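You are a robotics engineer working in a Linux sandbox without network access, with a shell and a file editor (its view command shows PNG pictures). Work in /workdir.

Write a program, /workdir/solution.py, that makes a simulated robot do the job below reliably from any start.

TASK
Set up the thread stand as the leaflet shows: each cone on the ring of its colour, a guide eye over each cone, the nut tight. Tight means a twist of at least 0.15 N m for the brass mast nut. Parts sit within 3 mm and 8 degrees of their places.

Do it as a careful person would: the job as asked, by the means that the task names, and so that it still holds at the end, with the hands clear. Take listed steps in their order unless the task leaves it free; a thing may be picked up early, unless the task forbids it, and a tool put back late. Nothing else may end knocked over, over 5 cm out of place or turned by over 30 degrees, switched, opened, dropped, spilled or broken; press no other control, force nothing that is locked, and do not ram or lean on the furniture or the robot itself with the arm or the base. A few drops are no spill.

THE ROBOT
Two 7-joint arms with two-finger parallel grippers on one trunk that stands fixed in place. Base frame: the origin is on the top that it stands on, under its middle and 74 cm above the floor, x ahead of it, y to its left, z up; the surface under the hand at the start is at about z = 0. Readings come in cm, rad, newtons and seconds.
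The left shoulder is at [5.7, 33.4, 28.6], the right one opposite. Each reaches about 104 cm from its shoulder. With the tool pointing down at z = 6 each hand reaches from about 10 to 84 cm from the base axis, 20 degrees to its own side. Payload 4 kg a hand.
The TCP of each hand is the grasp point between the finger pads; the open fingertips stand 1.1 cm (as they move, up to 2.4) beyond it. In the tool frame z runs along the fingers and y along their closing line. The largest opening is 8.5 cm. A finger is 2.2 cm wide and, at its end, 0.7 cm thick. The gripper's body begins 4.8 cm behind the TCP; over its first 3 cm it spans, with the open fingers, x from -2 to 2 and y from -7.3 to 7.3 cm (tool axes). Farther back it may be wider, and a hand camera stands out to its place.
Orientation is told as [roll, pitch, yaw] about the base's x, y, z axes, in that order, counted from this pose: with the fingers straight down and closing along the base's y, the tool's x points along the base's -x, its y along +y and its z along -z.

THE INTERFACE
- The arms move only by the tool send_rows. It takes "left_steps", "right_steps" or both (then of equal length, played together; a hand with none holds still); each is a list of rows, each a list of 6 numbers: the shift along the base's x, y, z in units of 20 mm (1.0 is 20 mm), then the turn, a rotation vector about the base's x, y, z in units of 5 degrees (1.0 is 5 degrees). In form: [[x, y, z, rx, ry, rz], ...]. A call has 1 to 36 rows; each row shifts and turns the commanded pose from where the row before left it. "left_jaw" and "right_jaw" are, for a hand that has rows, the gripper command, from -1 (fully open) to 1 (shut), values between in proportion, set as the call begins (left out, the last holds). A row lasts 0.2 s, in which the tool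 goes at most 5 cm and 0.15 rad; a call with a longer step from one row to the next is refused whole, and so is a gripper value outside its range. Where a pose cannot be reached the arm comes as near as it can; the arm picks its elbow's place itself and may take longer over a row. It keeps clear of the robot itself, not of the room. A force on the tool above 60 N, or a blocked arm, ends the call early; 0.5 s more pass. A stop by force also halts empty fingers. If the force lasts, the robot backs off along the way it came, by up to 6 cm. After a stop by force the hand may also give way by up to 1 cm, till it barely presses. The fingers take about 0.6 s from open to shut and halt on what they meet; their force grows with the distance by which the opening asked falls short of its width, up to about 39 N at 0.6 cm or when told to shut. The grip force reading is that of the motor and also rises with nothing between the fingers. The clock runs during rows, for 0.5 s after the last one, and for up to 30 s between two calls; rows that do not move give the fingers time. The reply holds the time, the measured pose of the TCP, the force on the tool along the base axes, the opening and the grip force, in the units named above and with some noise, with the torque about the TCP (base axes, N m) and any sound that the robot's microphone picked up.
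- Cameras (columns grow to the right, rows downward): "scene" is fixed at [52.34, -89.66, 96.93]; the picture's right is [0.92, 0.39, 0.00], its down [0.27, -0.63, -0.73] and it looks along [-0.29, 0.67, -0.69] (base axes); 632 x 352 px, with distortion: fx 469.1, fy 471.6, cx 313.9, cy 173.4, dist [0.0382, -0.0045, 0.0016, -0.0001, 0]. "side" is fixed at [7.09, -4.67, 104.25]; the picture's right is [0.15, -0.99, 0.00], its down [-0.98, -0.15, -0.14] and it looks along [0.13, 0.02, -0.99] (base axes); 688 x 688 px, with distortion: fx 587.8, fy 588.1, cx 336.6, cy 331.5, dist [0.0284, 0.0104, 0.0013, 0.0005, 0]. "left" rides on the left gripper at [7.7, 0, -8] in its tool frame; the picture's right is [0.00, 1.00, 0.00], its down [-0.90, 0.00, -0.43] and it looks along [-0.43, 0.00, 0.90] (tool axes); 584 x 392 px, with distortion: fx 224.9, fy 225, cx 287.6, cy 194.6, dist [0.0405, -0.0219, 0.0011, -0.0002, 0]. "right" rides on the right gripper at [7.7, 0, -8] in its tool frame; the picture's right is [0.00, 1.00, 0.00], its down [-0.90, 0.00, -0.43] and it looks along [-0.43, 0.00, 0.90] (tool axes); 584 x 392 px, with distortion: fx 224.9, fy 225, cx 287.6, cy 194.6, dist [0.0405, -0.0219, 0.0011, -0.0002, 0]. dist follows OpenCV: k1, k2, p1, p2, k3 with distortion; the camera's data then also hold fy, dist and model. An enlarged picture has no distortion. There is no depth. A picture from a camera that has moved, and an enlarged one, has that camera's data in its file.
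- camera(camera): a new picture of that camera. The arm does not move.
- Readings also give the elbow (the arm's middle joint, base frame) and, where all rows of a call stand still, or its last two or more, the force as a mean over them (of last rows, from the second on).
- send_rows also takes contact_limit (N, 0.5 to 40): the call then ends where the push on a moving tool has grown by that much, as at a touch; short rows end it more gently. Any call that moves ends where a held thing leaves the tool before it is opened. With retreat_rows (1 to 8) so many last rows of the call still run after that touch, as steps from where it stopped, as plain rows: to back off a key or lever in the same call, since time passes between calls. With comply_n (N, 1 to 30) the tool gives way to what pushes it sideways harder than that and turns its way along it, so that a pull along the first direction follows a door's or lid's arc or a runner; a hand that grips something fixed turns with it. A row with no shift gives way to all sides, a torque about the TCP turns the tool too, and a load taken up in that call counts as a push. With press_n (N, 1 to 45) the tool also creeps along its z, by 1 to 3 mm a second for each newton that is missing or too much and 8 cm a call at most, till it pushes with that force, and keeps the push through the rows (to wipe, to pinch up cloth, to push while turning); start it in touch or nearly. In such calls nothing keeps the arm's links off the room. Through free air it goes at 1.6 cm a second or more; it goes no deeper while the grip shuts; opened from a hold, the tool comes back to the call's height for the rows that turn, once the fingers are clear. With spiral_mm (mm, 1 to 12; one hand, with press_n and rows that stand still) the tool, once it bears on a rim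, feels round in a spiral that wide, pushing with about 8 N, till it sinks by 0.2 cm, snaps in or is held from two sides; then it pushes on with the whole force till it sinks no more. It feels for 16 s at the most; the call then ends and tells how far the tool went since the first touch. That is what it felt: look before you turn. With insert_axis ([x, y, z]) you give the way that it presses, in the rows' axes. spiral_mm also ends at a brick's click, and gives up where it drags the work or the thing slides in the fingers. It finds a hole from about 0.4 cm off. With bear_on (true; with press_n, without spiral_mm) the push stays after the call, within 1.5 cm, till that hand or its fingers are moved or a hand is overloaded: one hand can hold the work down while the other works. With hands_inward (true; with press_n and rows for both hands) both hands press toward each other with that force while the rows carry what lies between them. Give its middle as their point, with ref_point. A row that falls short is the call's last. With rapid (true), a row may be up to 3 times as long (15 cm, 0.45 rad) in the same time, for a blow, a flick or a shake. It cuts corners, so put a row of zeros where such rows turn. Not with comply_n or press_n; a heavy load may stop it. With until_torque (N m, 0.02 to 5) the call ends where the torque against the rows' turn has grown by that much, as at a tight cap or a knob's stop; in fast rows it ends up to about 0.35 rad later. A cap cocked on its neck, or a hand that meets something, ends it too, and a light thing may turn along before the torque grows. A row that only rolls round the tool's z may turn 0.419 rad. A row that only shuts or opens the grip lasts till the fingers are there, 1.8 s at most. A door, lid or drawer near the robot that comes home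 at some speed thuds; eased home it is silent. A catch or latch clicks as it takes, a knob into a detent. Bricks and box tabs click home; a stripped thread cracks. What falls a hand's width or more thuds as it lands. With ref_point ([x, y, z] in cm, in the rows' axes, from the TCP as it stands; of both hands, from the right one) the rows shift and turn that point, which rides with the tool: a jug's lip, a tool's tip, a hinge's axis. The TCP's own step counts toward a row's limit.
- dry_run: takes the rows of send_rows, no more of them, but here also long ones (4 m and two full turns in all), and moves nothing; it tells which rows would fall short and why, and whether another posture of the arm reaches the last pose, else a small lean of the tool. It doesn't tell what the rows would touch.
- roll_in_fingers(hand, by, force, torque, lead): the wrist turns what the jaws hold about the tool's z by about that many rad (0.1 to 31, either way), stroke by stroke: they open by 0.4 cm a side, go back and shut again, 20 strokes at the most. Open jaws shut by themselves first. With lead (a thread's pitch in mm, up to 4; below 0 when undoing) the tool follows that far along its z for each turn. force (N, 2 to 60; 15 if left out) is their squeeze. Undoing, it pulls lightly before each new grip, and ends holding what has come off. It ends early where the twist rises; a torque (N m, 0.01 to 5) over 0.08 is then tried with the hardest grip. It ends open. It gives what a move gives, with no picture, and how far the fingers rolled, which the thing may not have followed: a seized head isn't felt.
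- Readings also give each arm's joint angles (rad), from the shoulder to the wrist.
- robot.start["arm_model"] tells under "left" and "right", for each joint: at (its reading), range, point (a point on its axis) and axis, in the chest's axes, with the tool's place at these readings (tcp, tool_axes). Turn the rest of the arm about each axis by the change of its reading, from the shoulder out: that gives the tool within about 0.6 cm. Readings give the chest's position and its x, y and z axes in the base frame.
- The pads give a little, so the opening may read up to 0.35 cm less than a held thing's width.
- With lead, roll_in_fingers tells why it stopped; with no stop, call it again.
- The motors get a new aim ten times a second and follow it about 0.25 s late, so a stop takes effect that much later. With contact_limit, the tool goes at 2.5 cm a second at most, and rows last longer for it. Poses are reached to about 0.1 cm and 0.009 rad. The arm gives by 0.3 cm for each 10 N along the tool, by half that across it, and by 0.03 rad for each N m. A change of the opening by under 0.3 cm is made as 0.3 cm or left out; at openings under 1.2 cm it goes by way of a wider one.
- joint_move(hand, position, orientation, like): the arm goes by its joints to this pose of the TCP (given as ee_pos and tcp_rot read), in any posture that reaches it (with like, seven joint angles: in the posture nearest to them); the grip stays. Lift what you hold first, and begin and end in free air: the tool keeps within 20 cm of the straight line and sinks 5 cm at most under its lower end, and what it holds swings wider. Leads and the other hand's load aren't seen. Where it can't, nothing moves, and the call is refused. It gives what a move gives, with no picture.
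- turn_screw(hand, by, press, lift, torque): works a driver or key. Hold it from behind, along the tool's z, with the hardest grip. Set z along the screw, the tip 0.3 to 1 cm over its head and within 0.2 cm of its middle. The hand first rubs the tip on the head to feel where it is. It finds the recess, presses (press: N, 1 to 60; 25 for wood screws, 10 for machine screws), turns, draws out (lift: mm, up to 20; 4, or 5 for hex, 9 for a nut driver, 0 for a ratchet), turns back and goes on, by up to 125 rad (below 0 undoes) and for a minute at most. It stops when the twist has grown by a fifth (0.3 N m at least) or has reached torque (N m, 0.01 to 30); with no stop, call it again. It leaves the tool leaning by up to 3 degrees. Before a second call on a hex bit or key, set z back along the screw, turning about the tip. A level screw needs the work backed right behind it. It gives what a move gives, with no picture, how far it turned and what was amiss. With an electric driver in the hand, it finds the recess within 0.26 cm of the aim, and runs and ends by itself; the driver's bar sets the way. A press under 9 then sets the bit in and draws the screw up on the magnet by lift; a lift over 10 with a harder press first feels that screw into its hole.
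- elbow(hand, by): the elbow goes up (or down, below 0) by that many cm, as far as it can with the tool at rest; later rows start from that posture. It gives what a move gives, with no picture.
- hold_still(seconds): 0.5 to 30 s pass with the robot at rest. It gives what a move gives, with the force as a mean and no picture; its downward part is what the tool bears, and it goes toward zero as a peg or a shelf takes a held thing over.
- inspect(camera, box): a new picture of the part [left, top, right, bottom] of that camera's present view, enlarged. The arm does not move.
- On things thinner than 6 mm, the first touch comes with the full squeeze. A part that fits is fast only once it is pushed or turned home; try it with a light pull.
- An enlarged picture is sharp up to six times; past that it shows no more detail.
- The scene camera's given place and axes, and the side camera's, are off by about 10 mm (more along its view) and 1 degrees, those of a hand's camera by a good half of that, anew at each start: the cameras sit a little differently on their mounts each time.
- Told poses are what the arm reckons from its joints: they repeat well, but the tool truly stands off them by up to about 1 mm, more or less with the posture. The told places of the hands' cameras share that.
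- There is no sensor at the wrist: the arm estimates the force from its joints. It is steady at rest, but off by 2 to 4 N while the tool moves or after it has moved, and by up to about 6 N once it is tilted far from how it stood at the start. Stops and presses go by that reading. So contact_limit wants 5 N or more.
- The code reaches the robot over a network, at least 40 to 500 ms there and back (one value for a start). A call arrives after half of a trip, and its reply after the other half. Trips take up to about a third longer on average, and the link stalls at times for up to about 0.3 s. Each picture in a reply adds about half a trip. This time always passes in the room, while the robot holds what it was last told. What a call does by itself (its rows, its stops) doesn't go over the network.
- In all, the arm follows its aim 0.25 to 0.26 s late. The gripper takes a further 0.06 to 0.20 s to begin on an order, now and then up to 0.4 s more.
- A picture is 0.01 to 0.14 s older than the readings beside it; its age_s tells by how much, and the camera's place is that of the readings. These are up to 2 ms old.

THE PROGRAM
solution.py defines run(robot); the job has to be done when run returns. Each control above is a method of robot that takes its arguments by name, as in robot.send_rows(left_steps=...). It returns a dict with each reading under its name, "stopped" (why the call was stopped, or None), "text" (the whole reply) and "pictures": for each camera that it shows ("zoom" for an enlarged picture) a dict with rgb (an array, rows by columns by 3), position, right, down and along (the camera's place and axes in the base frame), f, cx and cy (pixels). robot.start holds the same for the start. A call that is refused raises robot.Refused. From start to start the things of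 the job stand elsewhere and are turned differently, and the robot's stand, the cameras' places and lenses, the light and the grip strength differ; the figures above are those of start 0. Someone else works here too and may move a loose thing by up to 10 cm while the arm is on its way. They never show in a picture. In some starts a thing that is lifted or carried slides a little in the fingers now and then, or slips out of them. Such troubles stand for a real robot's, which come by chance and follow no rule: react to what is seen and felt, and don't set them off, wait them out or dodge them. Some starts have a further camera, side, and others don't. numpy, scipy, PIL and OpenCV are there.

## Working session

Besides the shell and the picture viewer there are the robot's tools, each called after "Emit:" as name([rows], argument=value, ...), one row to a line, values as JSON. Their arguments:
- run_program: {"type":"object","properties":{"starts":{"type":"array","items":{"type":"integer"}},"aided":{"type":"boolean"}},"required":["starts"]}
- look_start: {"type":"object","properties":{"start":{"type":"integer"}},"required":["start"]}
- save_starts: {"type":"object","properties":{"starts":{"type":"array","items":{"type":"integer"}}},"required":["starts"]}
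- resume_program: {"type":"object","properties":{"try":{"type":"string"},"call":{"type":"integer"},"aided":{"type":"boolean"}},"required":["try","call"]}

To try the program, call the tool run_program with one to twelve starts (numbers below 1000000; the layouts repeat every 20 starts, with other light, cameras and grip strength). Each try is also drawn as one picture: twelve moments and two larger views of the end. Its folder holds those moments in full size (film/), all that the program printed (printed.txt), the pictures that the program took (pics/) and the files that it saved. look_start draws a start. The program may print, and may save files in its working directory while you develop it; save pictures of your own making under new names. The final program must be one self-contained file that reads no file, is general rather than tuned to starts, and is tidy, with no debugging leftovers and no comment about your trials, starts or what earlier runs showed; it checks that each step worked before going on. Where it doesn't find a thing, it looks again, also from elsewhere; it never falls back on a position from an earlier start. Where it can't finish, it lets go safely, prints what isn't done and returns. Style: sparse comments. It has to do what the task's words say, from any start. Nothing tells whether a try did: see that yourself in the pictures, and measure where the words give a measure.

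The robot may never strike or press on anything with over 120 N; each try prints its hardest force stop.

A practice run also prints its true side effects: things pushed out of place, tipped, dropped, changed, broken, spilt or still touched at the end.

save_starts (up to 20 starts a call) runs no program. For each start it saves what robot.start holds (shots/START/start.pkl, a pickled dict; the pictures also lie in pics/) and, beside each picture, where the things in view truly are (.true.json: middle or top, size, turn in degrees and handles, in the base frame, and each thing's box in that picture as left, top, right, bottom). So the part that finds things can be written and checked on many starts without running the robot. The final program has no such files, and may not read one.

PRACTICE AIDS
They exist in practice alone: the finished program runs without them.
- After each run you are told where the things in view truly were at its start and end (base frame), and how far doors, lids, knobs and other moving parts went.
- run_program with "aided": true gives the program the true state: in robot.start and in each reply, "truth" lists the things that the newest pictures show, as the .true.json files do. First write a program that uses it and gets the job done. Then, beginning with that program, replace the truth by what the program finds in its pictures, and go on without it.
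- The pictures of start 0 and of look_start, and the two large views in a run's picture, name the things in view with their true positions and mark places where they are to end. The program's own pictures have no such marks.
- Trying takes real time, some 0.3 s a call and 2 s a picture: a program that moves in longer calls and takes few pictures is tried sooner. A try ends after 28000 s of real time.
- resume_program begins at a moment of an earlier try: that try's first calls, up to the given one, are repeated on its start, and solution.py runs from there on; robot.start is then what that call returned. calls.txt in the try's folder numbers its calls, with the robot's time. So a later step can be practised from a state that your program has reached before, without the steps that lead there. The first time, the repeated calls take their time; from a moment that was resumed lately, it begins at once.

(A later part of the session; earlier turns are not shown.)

Emit:
run_program(starts=[239,234,224,225,220,221,223,226,228,229,230,236], aided=true)

```text
start 239: the program ran to its end; ended at 783 s after 450 calls; force stops 0; side effects: none; picture: runs/017_start239/film.png
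truly, at the start (base frame, cm): thread stand base middle [33.3, -17.6, 2.7], turned -46.0 degrees; felt washer middle [18.8, -8.0, 0.4], turned 43.0 degrees; cone holder middle [41.5, -48.8, 1.7], turned -55.0 degrees; felt washer middle [1.3, -16.4, 0.4], turned -115.0 degrees; cone holder middle [48.6, -31.8, 1.7], turned 99.0 degrees; felt washer middle [14.9, 2.5, 0.4], turned 64.0 degrees; cone holder middle [53.0, -24.6, 1.7], turned -88.0 degrees; blue thread cone middle [30.7, 7.3, 5.0], turned -31.0 degrees; red thread cone middle [36.4, 1.2, 5.0], turned 44.0 degrees; yellow thread cone middle [20.5, 19.7, 5.0], turned 21.0 degrees; stand mast middle [45.1, -6.8, 10.1], turned -30.0 degrees; thread guide middle [27.3, -42.9, 0.8], turned -56.0 degrees; brass mast nut middle [13.6, -24.6, 0.7], turned -134.0 degrees; chest section middle [68.8, -57.8, 1.2], turned -34.0 degrees; leaflet middle [56.9, 3.9, 13.3], turned -44.0 degrees; mast block middle [45.1, -6.8, 1.8], turned -30.0 degrees
truly, at the end (base frame, cm): thread stand base middle [33.3, -17.6, 2.7], turned -46.0 degrees; felt washer middle [37.2, -13.8, 1.8], turned 11.0 degrees; cone holder middle [28.2, -16.0, 3.9], turned 1.0 degrees; felt washer middle [34.6, -22.8, 1.8], turned 117.0 degrees; cone holder middle [34.6, -22.9, 3.9], turned 120.0 degrees; felt washer middle [28.1, -16.1, 1.8], turned 21.0 degrees; cone holder middle [37.3, -13.8, 3.9], turned -67.0 degrees; blue thread cone middle [37.3, -13.9, 7.2], turned -55.0 degrees; red thread cone middle [28.2, -16.1, 7.2], turned -2.0 degrees; yellow thread cone middle [34.6, -22.9, 7.2], turned 132.0 degrees; stand mast middle [33.3, -17.6, 10.7], turned -47.0 degrees; thread guide middle [32.0, -17.2, 18.2], turned 73.0 degrees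; brass mast nut middle [33.3, -17.6, 19.7], turned -157.0 degrees; light switch rocker middle [27.2, 48.4, 45.3], turned to 7.0 degrees (shut -7.0, open 7.0)
truly, parts that move: light switch rocker turns from -7 (shut) to 7 (open) degrees: 7 at the start, 7 to 7 on the way, 7 at the end
Trying again: the washer is not where it was.
The thread stand is set up.

start 234: the program ran to its end; ended at 735 s after 407 calls; force stops 0; side effects: none; picture: runs/017_start234/film.png
truly, at the start (base frame, cm): thread stand base middle [26.6, -11.3, 2.7], turned 88.0 degrees; felt washer middle [40.4, 13.2, 0.4], turned -149.0 degrees; cone holder middle [20.9, -26.2, 1.7], turned -15.0 degrees; felt washer middle [33.0, 4.4, 0.4], turned 156.0 degrees; cone holder middle [40.3, -46.2, 1.7], turned 15.0 degrees; felt washer middle [5.4, 10.0, 0.4], turned -102.0 degrees; cone holder middle [41.4, -19.3, 1.7], turned 100.0 degrees; blue thread cone middle [28.9, 13.6, 5.0], turned -126.0 degrees; red thread cone middle [32.8, -28.2, 5.0], turned -94.0 degrees; yellow thread cone middle [40.9, -2.4, 5.0], turned -90.0 degrees; stand mast middle [41.7, -11.3, 10.1], turned -103.0 degrees; thread guide middle [10.4, -45.1, 0.8], turned 91.0 degrees; brass mast nut middle [12.5, 2.8, 0.7], turned -85.0 degrees; green thread cone middle [43.0, -32.0, 5.0], turned 90.0 degrees; leaflet middle [57.7, -9.7, 13.3], turned -90.0 degrees; mast block middle [41.7, -11.3, 1.8], turned -103.0 degrees
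truly, at the end (base frame, cm): thread stand base middle [26.6, -11.3, 2.7], turned 88.0 degrees; felt washer middle [29.4, -6.7, 1.8], turned 156.0 degrees; cone holder middle [29.2, -16.1, 3.9], turned -2.0 degrees; felt washer middle [21.2, -11.1, 1.8], turned 102.0 degrees; cone holder middle [29.4, -6.8, 3.9], turned 88.0 degrees; felt washer middle [29.2, -16.0, 1.8], turned -165.0 degrees; cone holder middle [21.3, -11.1, 3.9], turned 166.0 degrees; blue thread cone middle [21.2, -11.2, 7.2], turned -158.0 degrees; red thread cone middle [29.2, -16.1, 7.2], turned -87.0 degrees; yellow thread cone middle [29.4, -6.7, 7.2], turned -107.0 degrees; stand mast middle [26.6, -11.3, 10.7], turned -91.0 degrees; thread guide middle [27.2, -12.5, 18.2], turned -152.0 degrees; brass mast nut middle [26.6, -11.3, 19.7], turned -126.0 degrees; chest section middle [22.8, -64.5, 1.2], turned -79.0 degrees; hip section middle [32.7, -64.6, 1.2], turned -102.0 degrees
The thread stand is set up.

start 224: the program ran to its end; ended at 751 s after 405 calls; force stops 0; side effects: none; picture: runs/017_start224/film.png
truly, at the start (base frame, cm): thread stand base middle [25.6, -9.2, 2.7], turned -94.0 degrees; felt washer middle [36.4, 8.5, 0.4], turned 49.0 degrees; cone holder middle [25.9, -30.6, 1.7], turned -75.0 degrees; felt washer middle [27.8, 21.3, 0.4], turned 136.0 degrees; cone holder middle [30.1, -39.6, 1.7], turned -9.0 degrees; felt washer middle [13.4, 11.5, 0.4], turned -92.0 degrees; cone holder middle [19.5, -32.4, 1.7], turned -106.0 degrees; blue thread cone middle [48.6, 16.2, 5.0], turned -61.0 degrees; red thread cone middle [46.0, -22.9, 5.0], turned 124.0 degrees; yellow thread cone middle [36.9, 20.7, 5.0], turned -3.0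 degrees; stand mast middle [47.2, -9.1, 10.1], turned -106.0 degrees; thread guide middle [18.4, -47.9, 0.8], turned -87.0 degrees; brass mast nut middle [44.9, -1.7, 0.7], turned 104.0 degrees; green thread cone middle [48.0, -32.0, 5.0], turned 90.0 degrees; leaflet middle [63.6, -11.0, 13.3], turned -90.0 degrees; mast block middle [47.2, -9.1, 1.8], turned -106.0 degrees
truly, at the end (base frame, cm): thread stand base middle [25.6, -9.2, 2.7], turned -94.0 degrees; felt washer middle [23.3, -4.3, 1.8], turned 54.0 degrees; cone holder middle [23.3, -4.4, 3.9], turned -18.0 degrees; felt washer middle [22.6, -13.6, 1.8], turned 70.0 degrees; cone holder middle [31.1, -9.6, 3.9], turned 46.0 degrees; felt washer middle [31.1, -9.6, 1.8], turned -133.0 degrees; cone holder middle [22.6, -13.7, 3.9], turned -95.0 degrees; blue thread cone middle [31.1, -9.7, 7.2], turned -95.0 degrees; red thread cone middle [23.3, -4.4, 7.2], turned 112.0 degrees; yellow thread cone middle [22.6, -13.7, 7.2], turned -50.0 degrees; stand mast middle [25.6, -9.2, 10.7], turned -153.0 degrees; thread guide middle [27.0, -9.3, 18.2], turned -95.0 degrees; brass mast nut middle [25.6, -9.2, 19.7], turned 73.0 degrees; chest section middle [27.8, -64.5, 1.2], turned -79.0 degrees; hip section middle [37.8, -64.5, 1.2], turned -102.0 degrees
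The thread stand is set up.

start 225: the program ran to its end; ended at 951 s after 506 calls; force stops 0; side effects: none; picture: runs/017_start225/film.png
truly, at the start (base frame, cm): thread stand base middle [27.8, 10.2, 2.7], turned -134.0 degrees; felt washer middle [12.9, 20.5, 0.4], turned -39.0 degrees; cone holder middle [11.0, 3.4, 1.7], turned 134.0 degrees; felt washer middle [36.0, 29.1, 0.4], turned -107.0 degrees; cone holder middle [-8.0, 10.5, 1.7], turned -168.0 degrees; felt washer middle [29.5, 42.3, 0.4], turned 52.0 degrees; cone holder middle [8.6, -3.7, 1.7], turned -92.0 degrees; blue thread cone middle [49.5, 16.4, 5.0], turned -15.0 degrees; red thread cone middle [45.4, 6.4, 5.0], turned 121.0 degrees; yellow thread cone middle [51.6, 27.9, 5.0], turned 118.0 degrees; stand mast middle [35.7, -3.2, 10.1], turned -145.0 degrees; thread guide middle [2.1, -16.2, 0.8], turned -110.0 degrees; brass mast nut middle [2.0, 12.1, 0.7], turned 46.0 degrees; mast block middle [35.7, -3.2, 1.8], turned -145.0 degrees; leaflet middle [48.3, -13.0, 13.3], turned -135.0 degrees; green thread cone middle [21.9, -17.7, 5.0], turned 45.0 degrees
truly, at the end (base frame, cm): thread stand base middle [27.8, 10.2, 2.7], turned -134.0 degrees; felt washer middle [22.7, 8.8, 1.8], turned -6.0 degrees; cone holder middle [29.1, 15.5, 3.9], turned 120.0 degrees; felt washer middle [31.7, 6.4, 1.8], turned -149.0 degrees; cone holder middle [31.6, 6.5, 3.9], turned 146.0 degrees; felt washer middle [29.1, 15.4, 1.8], turned -7.0 degrees; cone holder middle [22.6, 8.8, 3.9], turned -65.0 degrees; blue thread cone middle [31.6, 6.5, 7.2], turned -44.0 degrees; red thread cone middle [29.1, 15.5, 7.2], turned 82.0 degrees; yellow thread cone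 middle [22.6, 8.8, 7.2], turned 67.0 degrees; stand mast middle [27.8, 10.2, 10.7], turned -135.0 degrees; thread guide middle [28.1, 11.5, 18.2], turned -15.0 degrees; brass mast nut middle [27.8, 10.2, 19.7], turned 4.0 degrees; green thread cone middle [21.9, -17.7, 5.0], turned 45.0 degrees; leaflet middle [48.3, -13.0, 13.3], turned -135.0 degrees
Trying again: the cone is not where it was.
Trying again: the guide was not seen on the mast.
The thread stand is set up.

start 220: the program ran to its end; ended at 719 s after 405 calls; force stops 0; side effects: none; picture: runs/017_start220/film.png
truly, at the start (base frame, cm): thread stand base middle [26.5, 0.2, 2.7], turned -90.0 degrees; felt washer middle [10.2, 9.8, 0.4], turned 77.0 degrees; cone holder middle [23.0, -13.9, 1.7], turned 24.0 degrees; felt washer middle [24.8, 34.6, 0.4], turned 28.0 degrees; cone holder middle [11.6, -7.1, 1.7], turned -178.0 degrees; felt washer middle [0.6, 21.9, 0.4], turned 103.0 degrees; cone holder middle [22.3, -36.5, 1.7], turned 140.0 degrees; blue thread cone middle [38.4, 25.8, 5.0], turned -104.0 degrees; red thread cone middle [41.5, -12.5, 5.0], turned 90.0 degrees; yellow thread cone middle [38.8, 17.2, 5.0], turned 83.0 degrees; stand mast middle [41.4, -3.4, 10.1], turned -91.0 degrees; thread guide middle [33.5, -22.5, 0.8], turned -91.0 degrees; brass mast nut middle [26.9, 15.7, 0.7], turned 12.0 degrees; leaflet middle [58.3, -11.4, 13.3], turned -91.0 degrees; green thread cone middle [43.0, -22.0, 5.0], turned 90.0 degrees; mast block middle [41.4, -3.4, 1.8], turned -91.0 degrees
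truly, at the end (base frame, cm): thread stand base middle [26.5, 0.2, 2.7], turned -90.0 degrees; felt washer middle [31.9, 0.3, 1.8], turned 16.0 degrees; cone holder middle [23.7, 4.9, 3.9], turned 39.0 degrees; felt washer middle [23.7, 5.0, 1.8], turned 53.0 degrees; cone holder middle [31.9, 0.3, 3.9], turned -155.0 degrees; felt washer middle [23.8, -4.5, 1.8], turned -19.0 degrees; cone holder middle [23.8, -4.5, 3.9], turned 155.0 degrees; blue thread cone middle [31.9, 0.2, 7.2], turned -126.0 degrees; red thread cone middle [23.7, 4.9, 7.2], turned 83.0 degrees; yellow thread cone middle [23.8, -4.5, 7.2], turned 39.0 degrees; stand mast middle [26.5, 0.2, 10.7], turned -87.0 degrees; thread guide middle [27.8, 0.2, 18.2], turned -91.0 degrees; brass mast nut middle [26.5, 0.2, 19.7], turned -20.0 degrees; chest section middle [22.8, -54.5, 1.2], turned -79.0 degrees; form plate middle [21.5, -67.5, 1.3], turned -84.0 degrees; hip section middle [32.8, -54.5, 1.2], turned -102.0 degrees
The thread stand is set up.

start 221: the program ran to its end; ended at 762 s after 425 calls; force stops 0; side effects: none; picture: runs/017_start221/film.png
truly, at the start (base frame, cm): thread stand base middle [24.6, -7.2, 2.7], turned 178.0 degrees; felt washer middle [30.4, 33.2, 0.4], turned 25.0 degrees; cone holder middle [29.8, 9.7, 1.7], turned 60.0 degrees; felt washer middle [20.8, 14.0, 0.4], turned 162.0 degrees; cone holder middle [18.9, -33.7, 1.7], turned -75.0 degrees; felt washer middle [50.8, 23.0, 0.4], turned -42.0 degrees; cone holder middle [26.9, -28.7, 1.7], turned -154.0 degrees; blue thread cone middle [39.8, 20.4, 5.0], turned -73.0 degrees; red thread cone middle [47.2, -16.1, 5.0], turned -124.0 degrees; yellow thread cone middle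 [46.2, 4.3, 5.0], turned 50.0 degrees; stand mast middle [39.3, -5.4, 10.1], turned -93.0 degrees; thread guide middle [38.2, -29.9, 0.8], turned -65.0 degrees; brass mast nut middle [15.2, 6.5, 0.7], turned 64.0 degrees; green thread cone middle [48.0, -27.0, 5.0], turned 90.0 degrees; leaflet middle [63.8, -7.1, 13.3], turned -91.0 degrees; mast block middle [39.3, -5.4, 1.8], turned -93.0 degrees
truly, at the end (base frame, cm): thread stand base middle [24.6, -7.2, 2.7], turned 178.0 degrees; felt washer middle [24.4, -12.7, 1.8], turned -44.0 degrees; cone holder middle [29.4, -4.8, 3.9], turned 43.0 degrees; felt washer middle [29.4, -4.7, 1.8], turned 115.0 degrees; cone holder middle [24.4, -12.7, 3.9], turned -62.0 degrees; felt washer middle [20.0, -4.4, 1.8], turned -82.0 degrees; cone holder middle [20.0, -4.4, 3.9], turned -157.0 degrees; blue thread cone middle [24.4, -12.7, 7.2], turned -120.0 degrees; red thread cone middle [29.4, -4.7, 7.2], turned -122.0 degrees; yellow thread cone middle [20.1, -4.4, 7.2], turned 18.0 degrees; stand mast middle [24.6, -7.2, 10.7], turned -121.0 degrees; thread guide middle [25.8, -6.6, 18.2], turned -63.0 degrees; brass mast nut middle [24.6, -7.2, 19.7], turned 30.0 degrees; chest section middle [27.8, -59.5, 1.2], turned -79.0 degrees; form plate middle [26.5, -72.5, 1.3], turned -84.0 degrees; hip section middle [37.8, -59.5, 1.2], turned -102.0 degrees
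The thread stand is set up.

start 223: the program ran to its end; ended at 613 s after 650 calls; force stops 0; side effects: none; picture: runs/017_start223/film.png
truly, at the start (base frame, cm): thread stand base middle [24.2, 6.3, 2.7], turned -89.0 degrees; felt washer middle [17.5, 28.3, 0.4], turned 29.0 degrees; cone holder middle [13.4, -17.7, 1.7], turned -90.0 degrees; felt washer middle [28.1, 25.6, 0.4], turned -20.0 degrees; cone holder middle [33.7, -8.4, 1.7], turned 156.0 degrees; felt washer middle [28.9, 39.4, 0.4], turned 19.0 degrees; cone holder middle [13.4, -10.1, 1.7], turned -97.0 degrees; blue thread cone middle [40.4, 30.2, 5.0], turned -41.0 degrees; red thread cone middle [25.0, -10.4, 5.0], turned -82.0 degrees; yellow thread cone middle [40.0, 17.8, 5.0], turned 13.0 degrees; stand mast middle [42.1, 5.6, 10.1], turned -87.0 degrees; thread guide middle [31.5, -22.7, 0.8], turned -55.0 degrees; brass mast nut middle [5.8, 12.8, 0.7], turned -68.0 degrees; mast block middle [42.1, 5.6, 1.8], turned -87.0 degrees; leaflet middle [58.2, 6.9, 13.3], turned -91.0 degrees; green thread cone middle [43.0, -17.0, 5.0], turned 90.0 degrees
truly, at the end (base frame, cm): thread stand base middle [24.2, 6.7, 2.7], turned -86.0 degrees; felt washer middle [29.6, 7.1, 3.4], turned 50.0 degrees; cone holder middle [13.4, -17.7, 1.7], turned -90.0 degrees; felt washer middle [29.5, 7.1, 1.8], turned -28.0 degrees; cone holder middle [33.7, -8.4, 1.7], turned 156.0 degrees; felt washer middle [29.5, 7.1, 2.6], turned -11.0 degrees; cone holder middle [13.4, -10.1, 1.7], turned -97.0 degrees; blue thread cone middle [40.4, 30.2, 5.0], turned -41.0 degrees; red thread cone middle [25.0, -10.4, 5.0], turned -82.0 degrees; yellow thread cone middle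 [40.0, 17.8, 5.0], turned 13.0 degrees; stand mast middle [42.1, 5.6, 10.1], turned -87.0 degrees; thread guide middle [31.5, -22.7, 0.8], turned -55.0 degrees; brass mast nut middle [5.8, 12.8, 0.7], turned -68.0 degrees; form plate middle [21.5, -62.5, 1.3], turned -84.0 degrees; chest section middle [22.8, -49.5, 1.2], turned -79.0 degrees; belly section middle [31.1, -62.0, 1.2], turned -95.0 degrees
Trying again: the washer does not sit right in the fingers.
Trying again: the washer slipped out of the fingers.
Trying again: the washer is not where it was.
Trying again: the washer does not go on.
Trying again: the washer does not go on.
Trying again: no washer was found.
Trying again: no washer was found.
Trying again: no washer was found.
Giving up: too many attempts failed.
Not done: fitting the washer, fitting the washer, fitting the washer, fitting the holder, fitting the holder, fitting the holder, fitting the blue cone, fitting the red cone, fitting the yellow cone, fitting the mast, fitting the guide, fitting the nut, tightening the nut, setting the guide's eyes over the cones.

start 226: the program ran to its end; ended at 668 s after 454 calls; force stops 0; side effects: none; picture: runs/017_start226/film.png
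truly, at the start (base frame, cm): thread stand base middle [26.3, 42.7, 2.7], turned -97.0 degrees; felt washer middle [17.9, 82.1, 0.4], turned -71.0 degrees; cone holder middle [46.2, 30.9, 1.7], turned 2.0 degrees; felt washer middle [10.0, 64.7, 0.4], turned 177.0 degrees; cone holder middle [17.4, 28.6, 1.7], turned -97.0 degrees; felt washer middle [50.4, 70.9, 0.4], turned -100.0 degrees; cone holder middle [18.8, 20.7, 1.7], turned 65.0 degrees; blue thread cone middle [33.6, 64.5, 5.0], turned 139.0 degrees; red thread cone middle [38.1, 8.2, 5.0], turned 179.0 degrees; yellow thread cone middle [32.5, 78.5, 5.0], turned -25.0 degrees; stand mast middle [43.8, 39.0, 10.1], turned -79.0 degrees; thread guide middle [30.4, 21.9, 0.8], turned -54.0 degrees; brass mast nut middle [10.9, 10.2, 0.7], turned -73.0 degrees; green thread cone middle [48.0, 23.0, 5.0], turned 90.0 degrees; hip section middle [37.7, -9.6, 1.2], turned -102.0 degrees; chest section middle [27.8, -9.5, 1.2], turned -79.0 degrees
truly, at the end (base frame, cm): thread stand base middle [26.3, 42.7, 2.7], turned -97.0 degrees; felt washer middle [24.2, 47.7, 1.8], turned -168.0 degrees; cone holder middle [31.7, 42.1, 3.9], turned 17.0 degrees; felt washer middle [31.7, 42.0, 1.8], turned 117.0 degrees; cone holder middle [23.0, 38.5, 3.9], turned -60.0 degrees; felt washer middle [23.1, 38.4, 1.8], turned -169.0 degrees; cone holder middle [24.3, 47.7, 3.9], turned -174.0 degrees; blue thread cone middle [31.7, 42.1, 7.2], turned 109.0 degrees; red thread cone middle [24.2, 47.7, 7.2], turned -106.0 degrees; yellow thread cone middle [23.0, 38.5, 7.2], turned -63.0 degrees; stand mast middle [26.3, 42.7, 10.7], turned -37.0 degrees; thread guide middle [23.1, 24.7, 0.8], turned -53.0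 degrees; brass mast nut middle [10.9, 10.2, 0.7], turned -73.0 degrees; midriff section middle [26.3, -51.9, 1.2], turned -108.0 degrees
Trying again: the fingers got no hold of the guide.
Trying again: the guide is not where it was.
Trying again: the guide is not where it was.
Trying again: the guide is not where it was.
Trying again: the guide is not where it was.
Trying again: the guide is not where it was.
Trying again: the guide is not where it was.
Trying again: the guide is not where it was.
Giving up: too many attempts failed.
Not done: fitting the guide, fitting the nut, tightening the nut, setting the guide's eyes over the cones.

start 228: the program ran to its end; ended at 759 s after 417 calls; force stops 0; side effects: none; picture: runs/017_start228/film.png
truly, at the start (base frame, cm): thread stand base middle [31.2, -7.1, 2.7], turned -88.0 degrees; felt washer middle [15.3, 26.4, 0.4], turned 14.0 degrees; cone holder middle [24.0, -23.2, 1.7], turned 74.0 degrees; felt washer middle [10.0, 7.6, 0.4], turned -100.0 degrees; cone holder middle [24.5, -32.8, 1.7], turned 94.0 degrees; felt washer middle [28.9, 20.0, 0.4], turned -147.0 degrees; cone holder middle [16.5, -9.7, 1.7], turned 24.0 degrees; blue thread cone middle [47.0, 8.1, 5.0], turned 125.0 degrees; red thread cone middle [14.3, -21.9, 5.0], turned -7.0 degrees; yellow thread cone middle [50.1, 21.7, 5.0], turned -79.0 degrees; stand mast middle [46.7, -10.2, 10.1], turned -88.0 degrees; thread guide middle [34.9, -28.3, 0.8], turned 27.0 degrees; brass mast nut middle [25.6, 9.1, 0.7], turned -44.0 degrees; green thread cone middle [48.0, -27.0, 5.0], turned 90.0 degrees; mast block middle [46.7, -10.1, 1.8], turned -88.0 degrees; leaflet middle [63.1, -8.9, 13.3], turned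 -92.0 degrees
truly, at the end (base frame, cm): thread stand base middle [31.2, -7.1, 2.7], turned -88.0 degrees; felt washer middle [28.7, -11.7, 1.8], turned 61.0 degrees; cone holder middle [28.4, -2.5, 3.9], turned 83.0 degrees; felt washer middle [28.4, -2.4, 1.8], turned -93.0 degrees; cone holder middle [28.6, -11.8, 3.9], turned 99.0 degrees; felt washer middle [36.7, -6.9, 1.8], turned 120.0 degrees; cone holder middle [36.6, -6.9, 3.9], turned 25.0 degrees; blue thread cone middle [36.6, -6.9, 7.2], turned 105.0 degrees; red thread cone middle [28.5, -2.5, 7.2], turned -28.0 degrees; yellow thread cone middle [28.6, -11.8, 7.2], turned -131.0 degrees; stand mast middle [31.2, -7.1, 10.7], turned -87.0 degrees; thread guide middle [30.5, -5.9, 18.2], turned 31.0 degrees; brass mast nut middle [31.2, -7.1, 19.7], turned -77.0 degrees; chest section middle [27.8, -59.5, 1.2], turned -79.0 degrees; form plate middle [26.5, -72.5, 1.3], turned -84.0 degrees; hip section middle [37.8, -59.5, 1.2], turned -102.0 degrees
Trying again: the washer is not where it was.
The thread stand is set up.

start 229: the program ran to its end; ended at 768 s after 412 calls; force stops 0; side effects: none; picture: runs/017_start229/film.png
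truly, at the start (base frame, cm): thread stand base middle [31.6, -5.9, 2.7], turned -94.0 degrees; felt washer middle [46.0, 13.8, 0.4], turned 62.0 degrees; cone holder middle [26.8, -22.5, 1.7], turned -58.0 degrees; felt washer middle [54.3, 25.6, 0.4], turned 5.0 degrees; cone holder middle [25.3, -33.4, 1.7], turned 71.0 degrees; felt washer middle [34.1, 13.1, 0.4], turned 57.0 degrees; cone holder middle [14.9, -17.0, 1.7], turned -131.0 degrees; blue thread cone middle [33.3, 22.9, 5.0], turned 25.0 degrees; red thread cone middle [47.2, -15.2, 5.0], turned 100.0 degrees; yellow thread cone middle [35.8, -23.9, 5.0], turned 71.0 degrees; stand mast middle [47.7, -5.1, 10.1], turned -95.0 degrees; thread guide middle [36.7, -40.9, 0.8], turned -95.0 degrees; brass mast nut middle [31.2, -30.8, 0.7], turned 91.0 degrees; leaflet middle [63.1, -4.1, 13.3], turned -89.0 degrees; mast block middle [47.7, -5.1, 1.8], turned -95.0 degrees; green thread cone middle [48.0, -27.0, 5.0], turned 90.0 degrees
truly, at the end (base frame, cm): thread stand base middle [31.6, -5.9, 2.7], turned -94.0 degrees; felt washer middle [37.0, -6.2, 1.8], turned 68.0 degrees; cone holder middle [29.2, -1.1, 3.9], turned -46.0 degrees; felt washer middle [28.6, -10.5, 1.8], turned -21.0 degrees; cone holder middle [28.6, -10.5, 3.9], turned 82.0 degrees; felt washer middle [29.2, -1.1, 1.8], turned 49.0 degrees; cone holder middle [37.0, -6.3, 3.9], turned -104.0 degrees; blue thread cone middle [37.0, -6.3, 7.2], turned 0.0 degrees; red thread cone middle [29.2, -1.1, 7.2], turned 97.0 degrees; yellow thread cone middle [28.7, -10.4, 7.2], turned 68.0 degrees; stand mast middle [31.6, -5.9, 10.7], turned -93.0 degrees; thread guide middle [32.9, -6.0, 18.2], turned -94.0 degrees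; brass mast nut middle [31.6, -5.9, 19.7], turned 122.0 degrees; chest section middle [27.8, -59.5, 1.2], turned -79.0 degrees; form plate middle [26.5, -72.5, 1.3], turned -84.0 degrees; hip section middle [37.8, -59.5, 1.2], turned -102.0 degrees
Trying again: the washer slipped out of the fingers.
The thread stand is set up.

start 230: the program ran to its end; ended at 680 s after 411 calls; force stops 0; side effects: none; picture: runs/017_start230/film.png
truly, at the start (base frame, cm): thread stand base middle [20.2, -6.0, 2.7], turned 10.0 degrees; felt washer middle [32.0, 15.3, 0.4], turned -41.0 degrees; cone holder middle [36.8, -27.0, 1.7], turned 100.0 degrees; felt washer middle [35.0, 28.2, 0.4], turned -24.0 degrees; cone holder middle [23.8, -30.1, 1.7], turned -9.0 degrees; felt washer middle [11.5, 10.3, 0.4], turned -97.0 degrees; cone holder middle [17.3, -26.7, 1.7], turned 93.0 degrees; blue thread cone middle [40.9, 18.5, 5.0], turned 93.0 degrees; red thread cone middle [38.2, -11.6, 5.0], turned 48.0 degrees; yellow thread cone middle [47.8, 8.2, 5.0], turned -97.0 degrees; stand mast middle [47.6, -9.5, 10.1], turned -101.0 degrees; thread guide middle [33.2, -42.6, 0.8], turned -72.0 degrees; brass mast nut middle [46.1, -0.2, 0.7], turned 61.0 degrees; green thread cone middle [48.0, -27.0, 5.0], turned 90.0 degrees; mast block middle [47.6, -9.5, 1.8], turned -101.0 degrees; leaflet middle [63.2, -3.5, 13.3], turned -90.0 degrees
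truly, at the end (base frame, cm): thread stand base middle [20.2, -6.0, 2.7], turned 10.0 degrees; felt washer middle [19.3, -0.6, 1.8], turned -74.0 degrees; cone holder middle [19.3, -0.7, 3.9], turned 100.0 degrees; felt washer middle [25.4, -7.9, 1.8], turned -57.0 degrees; cone holder middle [25.3, -7.8, 3.9], turned 4.0 degrees; felt washer middle [16.1, -9.6, 1.8], turned -154.0 degrees; cone holder middle [16.1, -9.5, 3.9], turned 103.0 degrees; blue thread cone middle [19.3, -0.7, 7.2], turned 51.0 degrees; red thread cone middle [16.2, -9.5, 7.2], turned 25.0 degrees; yellow thread cone middle [25.4, -7.8, 7.2], turned -133.0 degrees; stand mast middle [20.2, -6.0, 10.7], turned -109.0 degrees; thread guide middle [20.0, -4.7, 18.2], turned 10.0 degrees; brass mast nut middle [20.2, -6.0, 19.7], turned 74.0 degrees; chest section middle [27.8, -59.5, 1.2], turned -79.0 degrees; form plate middle [26.5, -72.5, 1.3], turned -84.0 degrees; hip section middle [37.8, -59.5, 1.2], turned -102.0 degrees
Trying again: the guide is not where it was.
The thread stand is set up.

start 236: the program ran to its end; ended at 1228 s after 1244 calls; force stops 0; side effects: none; picture: runs/017_start236/film.png
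truly, at the start (base frame, cm): thread stand base middle [26.2, 10.1, 2.7], turned -91.0 degrees; felt washer middle [6.2, 21.0, 0.4], turned -25.0 degrees; cone holder middle [19.2, -17.5, 1.7], turned -176.0 degrees; felt washer middle [29.6, 26.6, 0.4], turned 170.0 degrees; cone holder middle [10.6, 1.3, 1.7], turned -153.0 degrees; felt washer middle [16.1, 32.4, 0.4], turned 144.0 degrees; cone holder middle [30.5, -26.9, 1.7], turned 29.0 degrees; blue thread cone middle [33.1, 35.4, 5.0], turned -107.0 degrees; red thread cone middle [41.7, -0.8, 5.0], turned 135.0 degrees; yellow thread cone middle [41.2, 26.3, 5.0], turned -126.0 degrees; stand mast middle [42.1, 8.7, 10.1], turned -93.0 degrees; thread guide middle [33.2, -14.9, 0.8], turned -65.0 degrees; brass mast nut middle [22.1, -5.5, 0.7], turned 78.0 degrees; green thread cone middle [43.0, -12.0, 5.0], turned 90.0 degrees; leaflet middle [58.4, 10.0, 13.3], turned -90.0 degrees; mast block middle [42.1, 8.7, 1.8], turned -93.0 degrees
truly, at the end (base frame, cm): thread stand base middle [26.2, 10.1, 2.7], turned -91.0 degrees; felt washer middle [23.6, 14.8, 1.8], turned -16.0 degrees; cone holder middle [6.2, -4.1, 1.8], turned 50.0 degrees; felt washer middle [31.6, 10.0, 1.8], turned -146.0 degrees; cone holder middle [23.6, 14.8, 3.9], turned -94.0 degrees; felt washer middle [23.5, 5.4, 1.8], turned 59.0 degrees; cone holder middle [31.6, 10.1, 3.9], turned 73.0 degrees; blue thread cone middle [33.1, 35.4, 5.0], turned -107.0 degrees; red thread cone middle [41.7, -0.8, 5.0], turned 135.0 degrees; yellow thread cone middle [41.2, 26.3, 5.0], turned -126.0 degrees; stand mast middle [42.1, 8.7, 10.1], turned -93.0 degrees; thread guide middle [33.2, -14.9, 0.8], turned -65.0 degrees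; brass mast nut middle [22.1, -5.5, 0.7], turned 78.0 degrees; form plate middle [21.5, -57.5, 1.3], turned -84.0 degrees; belly section middle [31.1, -57.0, 1.2], turned -95.0 degrees; chest section middle [22.8, -44.5, 1.2], turned -79.0 degrees
Trying again: the washer slipped out of the fingers.
Trying again: the holder does not sit right in the fingers.
Trying again: the holder slipped out of the fingers.
Trying again: no holder was found.
Trying again: no holder was found.
Trying again: no holder was found.
Trying again: no holder was found.
Trying again: no holder was found.
Trying again: no holder was found.
Trying again: no holder was found.
Trying again: no holder was found.
Giving up: too many attempts failed.
Not done: fitting the holder, fitting the blue cone, fitting the red cone, fitting the yellow cone, fitting the mast, fitting the guide, fitting the nut, tightening the nut, setting the guide's eyes over the cones.
```

```bash
cd /workdir; grep -v "move .*o [0-9.]*  $" runs/017_start223/dbg.txt | sed -n '/STEP washer/,$p' | grep -v "joints allow\|^chest\|^lookout\|^stopped" | sed -E 's/stopped in (row [0-9]+) \([a-z ]*\): (.{25}).*/\1 \2/' | head -90 | cut -c1-190
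```

```text
STEP washer 81.6 c92 real 118
pick washer [28.17,25.53,0.] right [0.,337.5] cost 1.0
  fit washer  [28.15,25.5,0.] yaw 0.000 match 1.00 #30 c95 true-err [0.05, -0.1, 0.0]
  fit washer  [28.17,25.51,0.] yaw 0.000 match 1.00 #31 c98 true-err [0.07, -0.09, 0.0]
  gripped 5.0 3.6
  hold washer [-0.03,0.02,-0.] [-0.23,1.15,-0.] sq 4.99 match 0.96 #32 c102 true-err [0.08, -0.01, -0.08]
  hold washer [0.01,0.,-0.] [-0.71,0.98,-0.] sq 4.99 match 0.95 #33 c104 true-err [0.03, -0.01, 0.04]
  fit base  [24.21,6.21,-0.05] yaw 0.017 match 0.99 #34 c107 true-err [0.01, -0.09, -0.05] -0.0
  hold washer [0.21,-0.09,-0.] [-1.33,0.89,-0.] sq 4.88 match 0.18 #35 c108 true-err [0.14, -0.22, 12.05]
  hold washer [0.47,-0.08,-0.69] [0.64,77.85,-0.03] sq 5.50 match 0.26 #36 c108 true-err [0.42, -0.32, 11.35]
TROUBLE the washer does not sit right in the fingers
    move right [29.64,6.29,15.84,-0.38,-0.] miss [-0.02,-0.01,-0.06] [-3.57,-0.88,1.68] F [-0.2,0.4,0.] sag 1 o 4.8 row 1 the held thing left the t
  hold washer [0.07,-0.01,0.] [-1.09,-0.33,0.] sq 5.32 match 0.11 #37 c112 true-err [10.71, -2.89, 13.44]
  hold washer [0.21,-0.22,0.46] [1.13,66.51,-0.04] sq 5.01 match 0.17 #38 c112 true-err [10.74, -3.17, 13.9]
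DROP washer [28.19,25.46,15.78] 3.58 times; it has an f, cx and cy of its own
  picture #39
  picture #40
TROUBLE the washer slipped out of the fingers
STEP washer 109.3 c114 real 144
pick washer [28.94,39.36,0.] left [-8.,202.5] cost 2.9
  fit washer  [28.88,39.37,0.] yaw 0.000 match 1.00 #41 c127 true-err [-0.02, -0.03, 0.0]
TRUTH new place felt washer [36.8,37.1,0.4] tilt 0 yaw 17.0 c130
  fit washer  [29.43,38.82,0.] yaw 0.000 match 0.00 #42 c130 true-err [-7.37, 1.72, 0.0]
TROUBLE the washer is not where it was
STEP washer 136.2 c131 real 164
  fit washer  [36.82,37.14,0.] yaw 0.000 match 1.00 #43 c140 true-err [0.02, 0.04, 0.0]
  fit washer  [7.71,38.59,0.] yaw 0.000 match 0.10 #44 c141 true-err [-9.79, 10.29, 0.0]
pick washer [36.82,37.14,0.] left [0.,262.5] cost 2.1
  fit washer  [36.87,37.15,0.] yaw 0.000 match 1.00 #45 c144 true-err [0.07, 0.05, 0.0]
  fit washer  [36.86,37.16,0.] yaw 0.000 match 1.00 #46 c147 true-err [0.06, 0.06, 0.0]
  gripped 5.0 3.2
  hold washer [0.01,0.04,-0.01] [1.46,3.17,0.] sq 4.99 match 0.91 #47 c151 true-err [0.0, 0.02, 0.04]
  hold washer [0.03,-0.01,-0.] [-1.24,0.54,0.] sq 5.00 match 1.00 #48 c153 true-err [0.04, 0.05, -0.01]
  fit base  [24.2,6.23,-0.02] yaw 0.016 match 0.73 #49 c156 true-err [-0.0, -0.07, -0.02] -0.1
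  hold washer [0.,0.02,-0.] [1.21,0.45,0.] sq 4.98 match 0.99 #50 c157 true-err [0.08, -0.04, 0.01]
  fit base  [24.23,6.21,0.03] yaw 0.016 match 0.78 #51 c160 true-err [0.03, -0.09, 0.03] -0.1
  hold washer [0.03,0.01,0.] [-0.76,-5.38,-0.] sq 5.03 match 0.95 #52 c161 true-err [-0.05, -0.04, -0.06]
    move left [29.66,6.34,3.37,-2.73,0.] miss [-0.02,-0.03,0.99] [-2.17,-5.05,0.32] F [-0.5,0.6,1.3] sag 0 o 5.0 row 17 the force on the tool cha
  inserted: short 0.69 F [-0.5,0.6,1.3]
  peek stuck #53 c164 [('washer', [29.6, 6.3, 1.8], -36.0), ('washer', [29.6, 6.3, 2.6], -42.0)]
  fit base  [24.22,6.24,0.02] yaw 0.016 match 0.78 #54 c167 true-err [0.02, -0.06, 0.02] -0.1
  hold washer [0.08,-0.,0.01] [-2.17,-9.19,-0.] sq 5.09 match 0.91 #55 c168 true-err [-0.05, -0.04, -0.09]
    move left [29.7,6.38,3.35,-2.73,0.01] miss [0.05,-0.04,0.9] [0.36,-0.82,1.28] F [-0.1,2.,3.1] sag 0 o 5.0 row 18 the force on the tool cha
    spiral out the tool's z of: [5.585, -2.967]
the left tool went since the first touch: [-0.12, 0.06, 0.12]
  inserted: short 0.65 F [2.2,1.6,4.6]
  peek stuck #56 c172 [('washer', [29.6, 6.4, 1.8], -35.0), ('washer', [29.5, 6.4, 2.6], -33.0)]
  fit base  [24.16,6.28,0.] yaw 0.022 match 0.78 #57 c175 true-err [-0.04, -0.02, 0.0] 0.2
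  hold washer [-0.06,-0.04,0.] [3.64,-2.46,0.] sq 4.91 match 0.65 #58 c176 true-err [0.0, -0.06, -0.03]
  hold washer [0.03,-0.03,-0.07] [6.19,-50.,0.14] sq 5.00 match 0.78 #59 c176 true-err [-0.07, -0.09, -0.1]
    move left [29.58,6.4,3.41,-2.73,0.07] miss [-0.11,-0.01,0.91] [-3.05,2.03,-2.3] F [-0.1,2.3,1.5] sag 0 o 4.96 row 18 the force on the tool cha
    spiral .234, 1.546, 0.283, 1.691, 1.031]
right_elbow: [-2.61, -41.01, 69.0]
the left tool went since the first touch: [0.03, 0.08, -0.03]
  inserted: short 0.49 F [-1.8,-6.1,6.5]
  peek stuck #60 c180 [('washer', [29.7, 6.5, 1.7], -31.0), ('washer', [29.6, 6.5, 2.6], -11.0)]
TROUBLE the washer does not go on
  hold washer [0.37,-0.18,-0.] [-0.,0.,0.] sq 5.56 match 0.03 #61 c185 true-err [11.75, -3.32, 13.46]
  hold washer [-0.94,0.24,0.49] [-0.09,-152.51,-0.06] sq 5.38 match 0.06 #62 c185 true-err [11.14, -4.63, 13.96]
STEP washer 230.4 c190 real 281
pick washer [17.52,28.3,0.] right [-8.,202.5] cost 7.3
  fit washer  [17.44,28.24,0.] yaw 0.000 match 1.00 #63 c203 true-err [-0.06, -0.06, 0.0]
  fit washer  [17.45,28.25,0.] yaw 0.000 match 1.00 #64 c206 true-err [-0.05, -0.05, 0.0]
    move right [17.29,28.19,2.35,-2.75,-0.14] miss [-0.04,0.08,0.11] [0.8,0.65,-1.82] F [1.2,0.2,-0.4] sag 1 o 5.16 row 3 the held thing left the t
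    move right [17.25,28.27,2.46,-2.75,-0.14] miss [0.04,-0.02,0.01] [1.68,-1.47,0.] F [1.1,-0.1,-0.3] sag 1 o 5.04 row 3 the held thing left the t
  gripped 5.04 3.6
  hold washer [-0.17,-0.04,-0.] [-0.14,3.47,-0.] sq 4.94 match 1.00 #65 c211 true-err [0.0, -0.11, 0.02]
  hold washer [0.04,-0.01,-0.] [-0.18,-1.16,0.] sq 4.96 match 0.99 #66 c213 true-err [-0.03, -0.12, -0.03]
  fit base  [24.12,6.67,-0.02] yaw 0.065 match 0.83 #67 c216 true-err [-0.08, -0.03, -0.02] -0.3
  hold washer [-0.03,-0.01,-0.] [2.09,0.53,-0.] sq 4.96 match 1.00 #68 c217 true-err [-0.02, -0.07, -0.01]
  fit base  [24.13,6.64,-0.] yaw 0.066 match 0.79 #69 c220 true-err [-0.07, -0.06, -0.0] -0.2
  hold washer [0.06,0.02,0.] [-1.33,-3.09,-0.] sq 4.98 match 0.96 #70 c221 true-err [-0.03, -0.13, -0.05]
    move right [29.29,6.89,3.58,-2.6,-0.14] miss [-0.04,0.05,1.75] [-3.35,1.7,1.03] F [1.1,-0.8,0.4] sag 1 o 4.92 row 14 the force on the tool cha
  inserted: short 1.45 F [1.1,-0.8,0.4]
  peek stuck #71 c224 [('washer', [29.5, 7.1, 3.5], 40.0), ('washer', [29.6, 7.1, 1.8], -29.0), ('washer', [29.5, 7.1, 2.6], -14.0)]
  fit base  [24.11,6.65,-0.02] yaw 0.066 match 0.77 #72 c227 true-err [-0.09, -0.05, -0.02] -0.2
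  hold washer [0.21,0.04,0.01] [-1.92,-9.82,-0.] sq 5.10 match 0.82 #73 c228 true-err [-0.24, -0.21, -0.17]
  hold washer [0.07,0.02,0.16] [-1.33,-4.94,0.01] sq 4.99 match 0.96 #74 c228 true-err [-0.13, -0.12, -0.02]
    move right [29.31,6.95,3.4,-2.6,-0.13] miss [0.01,-0.01,1.8] [-0.28,0.46,0.54] F [1.4,-0.8,1.] sag 1 o 4.92 row 14 the force on the tool cha
    spiral 91, -4.363]
the right tool went since the first touch: [0.12, -0.01, -0.56]
  inserted: short 0.84 F [-0.6,0.,1.8]
  peek stuck #75 c232 [('washer', [29.6, 7.1, 3.4], 43.0), ('washer', [29.6, 7.2, 1.8], -29.0), ('washer', [29.6, 7.1, 2.6], -14.0)]
  fit base  [24.14,6.64,0.] yaw 0.066 match 0.66 #76 c235 true-err [-0.06, -0.06, 0.0] -0.2
  hold washer [0.14,0.01,0.] [-0.39,-0.6,0.] sq 5.10 match 0.28 #77 c236 true-err [-0.02, -0.16, 0.02]
  hold washer [-0.14,-0.01,0.98] [2.72,9.29,-0.] sq 4.94 match 0.82 #78 c236 true-err [0.2, 0.01, 0.2]
    move right [29.24,6.86,2.44,-2.6,-0.14] miss [0.04,0.03,3.58] [0.26,-0.43,0.24] F [1.,-0.2,-0.1] sag 1 o 4.96 row 7 the force on the tool cha
    spiral  the tool's z of: [3.491, -4.363]
the right tool went since the first touch: [-0.01, -0.04, -1.0]
  inserted: short 2.26 F [0.5,-1.2,3.6]
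```

```bash
cd /workdir; sed -n '/STEP guide/,$p' runs/017_start226/dbg.txt | sed -E 's/stopped in (row [0-9]+) \([a-z ]*\): (.{25}).*/\1 \2/' | head -48 | cut -c1-190; echo; grep -B14 -A22 "TROUBLE the holder does not" runs/017_start236/dbg.txt | grep -v "joints allow\|^chest\|^lookout\|^stopped" | sed -E 's/stopped in (row [0-9]+) \([a-z ]*\): (.{25}).*/\1 \2/' | cut -c1-190
```

```text
STEP guide 408.6 c333 real 456
pick guide [29.36,21.04,0.] left [0.,163.29] cost 2.9
    move left [29.36,21.04,16.61,2.85,0.] miss [-0.02,-0.,-0.] [0.,0.,-0.02] F [-0.4,1.6,-1.4] sag 0 o 4.2  
  fit guide  [29.37,20.97,0.] yaw 0.627 match 0.99 #113 c336 true-err [-1.03, -0.93, 0.0] -0.1
    move left [29.37,20.97,16.61,2.85,0.] miss [0.02,-0.05,-0.04] [-0.57,-1.92,-0.02] F [-0.4,1.9,-1.8] sag 0 o 4.2  
    move left [29.37,20.97,5.51,2.85,0.] miss [0.05,-0.01,-0.05] [0.,0.,1.98] F [0.,-0.3,-0.4] sag 0 o 4.2  
  fit guide  [29.32,20.98,0.] yaw 0.625 match 0.96 #114 c339 true-err [-0.78, -0.92, 0.0] -0.2
    move left [29.32,20.98,3.11,2.85,0.] miss [-0.03,0.,-0.03] [0.,0.,-0.02] F [0.5,0.4,-0.2] sag 0 o 4.2  
    move left [29.32,20.98,3.1,2.85,0.] miss [-0.03,0.,0.07] [0.,0.,-0.02] F [0.2,0.5,-0.9] sag 0 o 1.59  
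  gripped 1.59 0.
    move left [29.31,20.98,3.12,2.85,0.] miss [-0.02,0.,0.05] [0.,0.,-0.01] F [0.2,0.6,-0.8] sag 0 o 4.2  
TROUBLE the fingers got no hold of the guide
    move left [29.31,20.98,16.61,2.85,0.] miss [-0.02,-0.06,-0.01] [-0.58,-1.92,-2.01] F [-0.9,0.9,-1.] sag 0 o 4.2  
STEP guide 425.2 c343 real 466
pick guide [29.32,20.98,0.] left [0.,163.32] cost 6.9
    move left [29.32,20.98,16.61,2.85,0.] miss [-0.01,-0.05,-0.05] [0.,0.,-0.5] F [-1.,0.9,-0.8] sag 0 o 4.2  
TRUTH new place thread guide [23.1,24.7,0.8] tilt 0 yaw -53.0 c346
  fit guide  [27.9,21.89,0.] yaw -0.249 match 0.25 #115 c346 true-err [4.8, -2.81, -0.0] -51.3
TROUBLE the guide is not where it was
    move left [29.32,20.97,16.61,2.85,0.] miss [0.05,0.01,0.05] [0.,0.,-0.4] F [-0.8,0.9,-0.9] sag 0 o 4.2  
STEP guide 427.0 c347 real 468
    move left [28.65,21.18,28.,2.85,0.] miss [0.02,-0.04,0.03] [-0.29,-0.96,-0.32] F [1.,0.2,-0.5] sag 0 o 4.2  
  fit guide  [22.09,23.83,0.] yaw 0.645 match 1.00 #116 c356 true-err [-1.01, -0.87, 0.0] -0.1
  fit guide  [34.63,-8.02,0.] yaw 0.633 match 0.15 #117 c357 true-err [11.53, -32.72, -0.0] -0.7
    move left [-4.21,61.73,42.,5.27,0.] miss [0.07,0.02,-0.01] [-3.6,0.11,-1.59] F [-0.2,1.6,-2.2] sag 0 o 4.2  
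pick guide [22.09,23.83,0.] right [0.,224.44] cost 2.2
    move right [22.09,23.83,16.61,-2.37,0.] miss [0.01,-0.03,-0.03] [-1.4,1.43,3.01] F [0.1,-0.7,1.7] sag 1 o 4.2  
  fit guide  [22.34,23.59,0.58] yaw 0.620 match 0.31 #118 c362 true-err [-0.76, -1.11, 0.58] -1.5
TROUBLE the guide is not where it was
    move right [22.09,23.83,16.61,-2.37,-0.] miss [-0.,-0.03,-0.03] [-1.12,1.14,2.4] F [0.5,-0.5,1.7] sag 1 o 4.2  
STEP guide 457.0 c363 real 502
    move right [23.67,-57.9,42.,-4.63,0.] miss [-0.08,-0.01,0.06] [2.16,-1.83,0.45] F [-0.2,-0.8,-0.6] sag 0 o 4.2  
    move left [22.12,23.14,28.,4.75,0.] miss [0.03,0.08,0.01] [-0.14,4.,2.33] F [-0.6,0.8,-1.] sag 2 o 4.2  
  fit cone blue [13.82,15.52,0.] yaw 0.000 match 0.22 #119 c374 true-err [-9.18, -22.98, -2.2]
  fit guide  [22.16,23.87,0.] yaw 0.644 match 0.95 #120 c375 true-err [-0.94, -0.83, 0.0] -0.1
    move left [-4.21,61.73,42.,6.42,0.] miss [0.03,-0.05,0.01] [-4.68,-2.67,1.32] F [-0.2,1.2,-1.5] sag 0 o 4.2  
pick guide [22.16,23.87,0.] right [0.,224.42] cost 1.6
    move right [22.16,23.87,16.61,-2.37,0.] miss [-0.06,-0.04,-0.03] [-3.53,0.74,-0.76] F [0.8,-2.4,-0.1] sag 1 o 4.2  
  fit guide  [22.44,23.73,0.5] yaw 0.659 match 0.36 #121 c380 true-err [-0.66, -0.97, 0.5] 0.8
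TROUBLE the guide is not where it was
    move right [22.15,23.86,16.61,-2.37,-0.] miss [-0.06,-0.08,0.01] [1.82,-1.86,-0.61] F [-0.6,-0.9,1.7] sag 1 o 4.2  
STEP guide 498.5 c381 real 548
    move right [23.67,-57.9,42.,-4.63,0.] miss [0.02,-0.01,0.02] [3.33,-3.73,4.43] F [-2.2,-0.2,2.] sag 0 o 4.2  
    move left [27.85,34.69,42.,1.61,-0.] miss [0.03,0.02,0.01] [-1.09,-0.04,-3.47] F [0.7,1.1,-0.9] sag 0 o 4.2  
    move left [22.86,23.97,28.,0.14,0.] miss [-0.02,0.06,0.] [0.,0.,-0.94] F [0.8,1.,-1.5] sag 0 o 4.2  
  fit guide  [22.15,23.87,0.] yaw 0.645 match 1.00 #122 c393 true-err [-0.95, -0.83, -0.0] -0.1
    move left [-4.21,61.73,42.,2.92,0.] miss [-0.01,-0.05,-0.01] [1.29,-3.37,2.14] F [0.2,1.1,0.4] sag 0 o 4.2  
pick guide [22.15,23.87,0.] right [0.,224.44] cost 1.6

STEP holder 281.4 c220 real 295
pick holder [19.29,-17.43,0.] left [0.,112.5] cost 1.8
    move left [19.29,-17.43,17.03,1.96,0.] miss [0.02,0.02,-0.03] [8.31,3.45,1.5] F [-0.4,0.7,-2.3] sag 4 o 5.16  
  fit holder  [19.21,-17.49,0.] yaw 0.000 match 0.97 #78 c223 true-err [0.01, 0.01, 0.0]
    move left [19.21,-17.49,17.03,1.96,0.] miss [0.02,-0.05,-0.05] [6.47,2.68,1.5] F [-0.4,0.,-2.8] sag 4 o 5.16  
    move left [19.21,-17.49,7.23,1.96,0.] miss [0.05,0.02,-0.07] [-0.77,1.85,1.5] F [1.9,-0.4,0.6] sag 4 o 5.16  
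  fit holder  [19.19,-17.49,0.] yaw 0.000 match 0.82 #79 c226 true-err [-0.01, 0.01, 0.0]
    move left [19.19,-17.49,3.53,1.96,0.] miss [-0.01,-0.02,-0.02] [-0.77,1.85,1.5] F [-0.8,0.1,-0.2] sag 4 o 5.16  
    move left [19.18,-17.5,3.52,1.96,0.] miss [-0.,-0.01,-0.] [-2.61,1.08,1.2] F [-0.7,0.,-0.1] sag 4 o 3.52  
  gripped 3.52 21.
    move left [19.18,-17.5,7.03,1.96,0.] miss [0.05,0.05,0.06] [-2.24,1.23,0.96] F [-0.1,0.,-0.2] sag 4 o 3.52  
    move left [19.19,-17.49,17.03,1.96,0.] miss [-0.01,0.05,0.08] [-1.95,1.35,2.77] F [-2.9,-0.8,-1.3] sag 4 o 3.52  
  hold holder [0.08,-0.14,-0.01] [-8.34,11.43,0.] sq 3.55 match 0.10 #80 c231 true-err [0.06, 0.22, 8.48]
  hold holder [-0.77,0.04,-0.78] [4.27,-269.03,0.65] sq 3.55 match 0.19 #81 c231 true-err [0.42, -1.06, 7.65]
TROUBLE the holder does not sit right in the fingers
    move left [19.17,-17.51,17.02,1.96,0.] miss [-0.01,0.07,0.02] [-0.77,1.85,1.5] F [-2.9,-0.9,-1.2] sag 4 o 2.56 row 1 the held thing left the t
DROP holder [19.16,-17.44,17.04] 
right_elbow: [4.59, -33.0, 70.6]
TRUTH new place cone holder [1.7,-15.9,1.8] tilt 97 yaw 90.0 c234
  picture #82
TRUTH new place cone holder [1.7,-12.7,1.8] tilt 97 yaw 102.0 c235
  picture #83
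TROUBLE the holder slipped out of the fingers
STEP holder 300.1 c235 real 310
    move left [34.38,51.36,42.,3.83,0.] miss [-0.03,-0.,-0.04] [-0.49,-2.54,-2.7] F [1.,1.1,-0.6] sag 0 o 2.56  
    move left [22.79,57.9,42.,4.23,0.] miss [-0.01,-0.08,0.01] [2.18,-4.5,1.82] F [-2.3,-0.4,-0.5] sag 0 o 2.56  
    move right [18.9,-18.07,28.,-1.96,0.] miss [-0.02,-0.01,-0.06] [1.91,4.62,-3.06] F [2.3,-0.3,0.9] sag 1 o 4.92  
TRUTH new place cone holder [6.2,-4.1,1.8] tilt 97 yaw 50.0 c241
pick holder [10.68,1.42,0.] right [-22.,217.5] cost 7.3
    move right [10.93,1.61,17.27,-2.49,-0.38] miss [-0.01,0.06,-0.11] [0.97,3.3,0.97] F [2.3,-0.4,2.5] sag 2 o 5.2  
  fit holder  [10.56,1.35,0.] yaw 0.000 match 0.89 #84 c249 true-err [-0.04, 0.05, 0.0]
    move right [10.81,1.54,17.27,-2.49,-0.38] miss [0.05,-0.,-0.03] [4.27,2.05,-1.78] F [2.3,0.8,2.8] sag 2 o 5.2  
    move right [10.81,1.54,7.47,-2.49,-0.38] miss [0.,0.02,-0.02] [4.27,2.05,-1.78] F [2.1,-1.1,1.2] sag 3 o 5.2  
```

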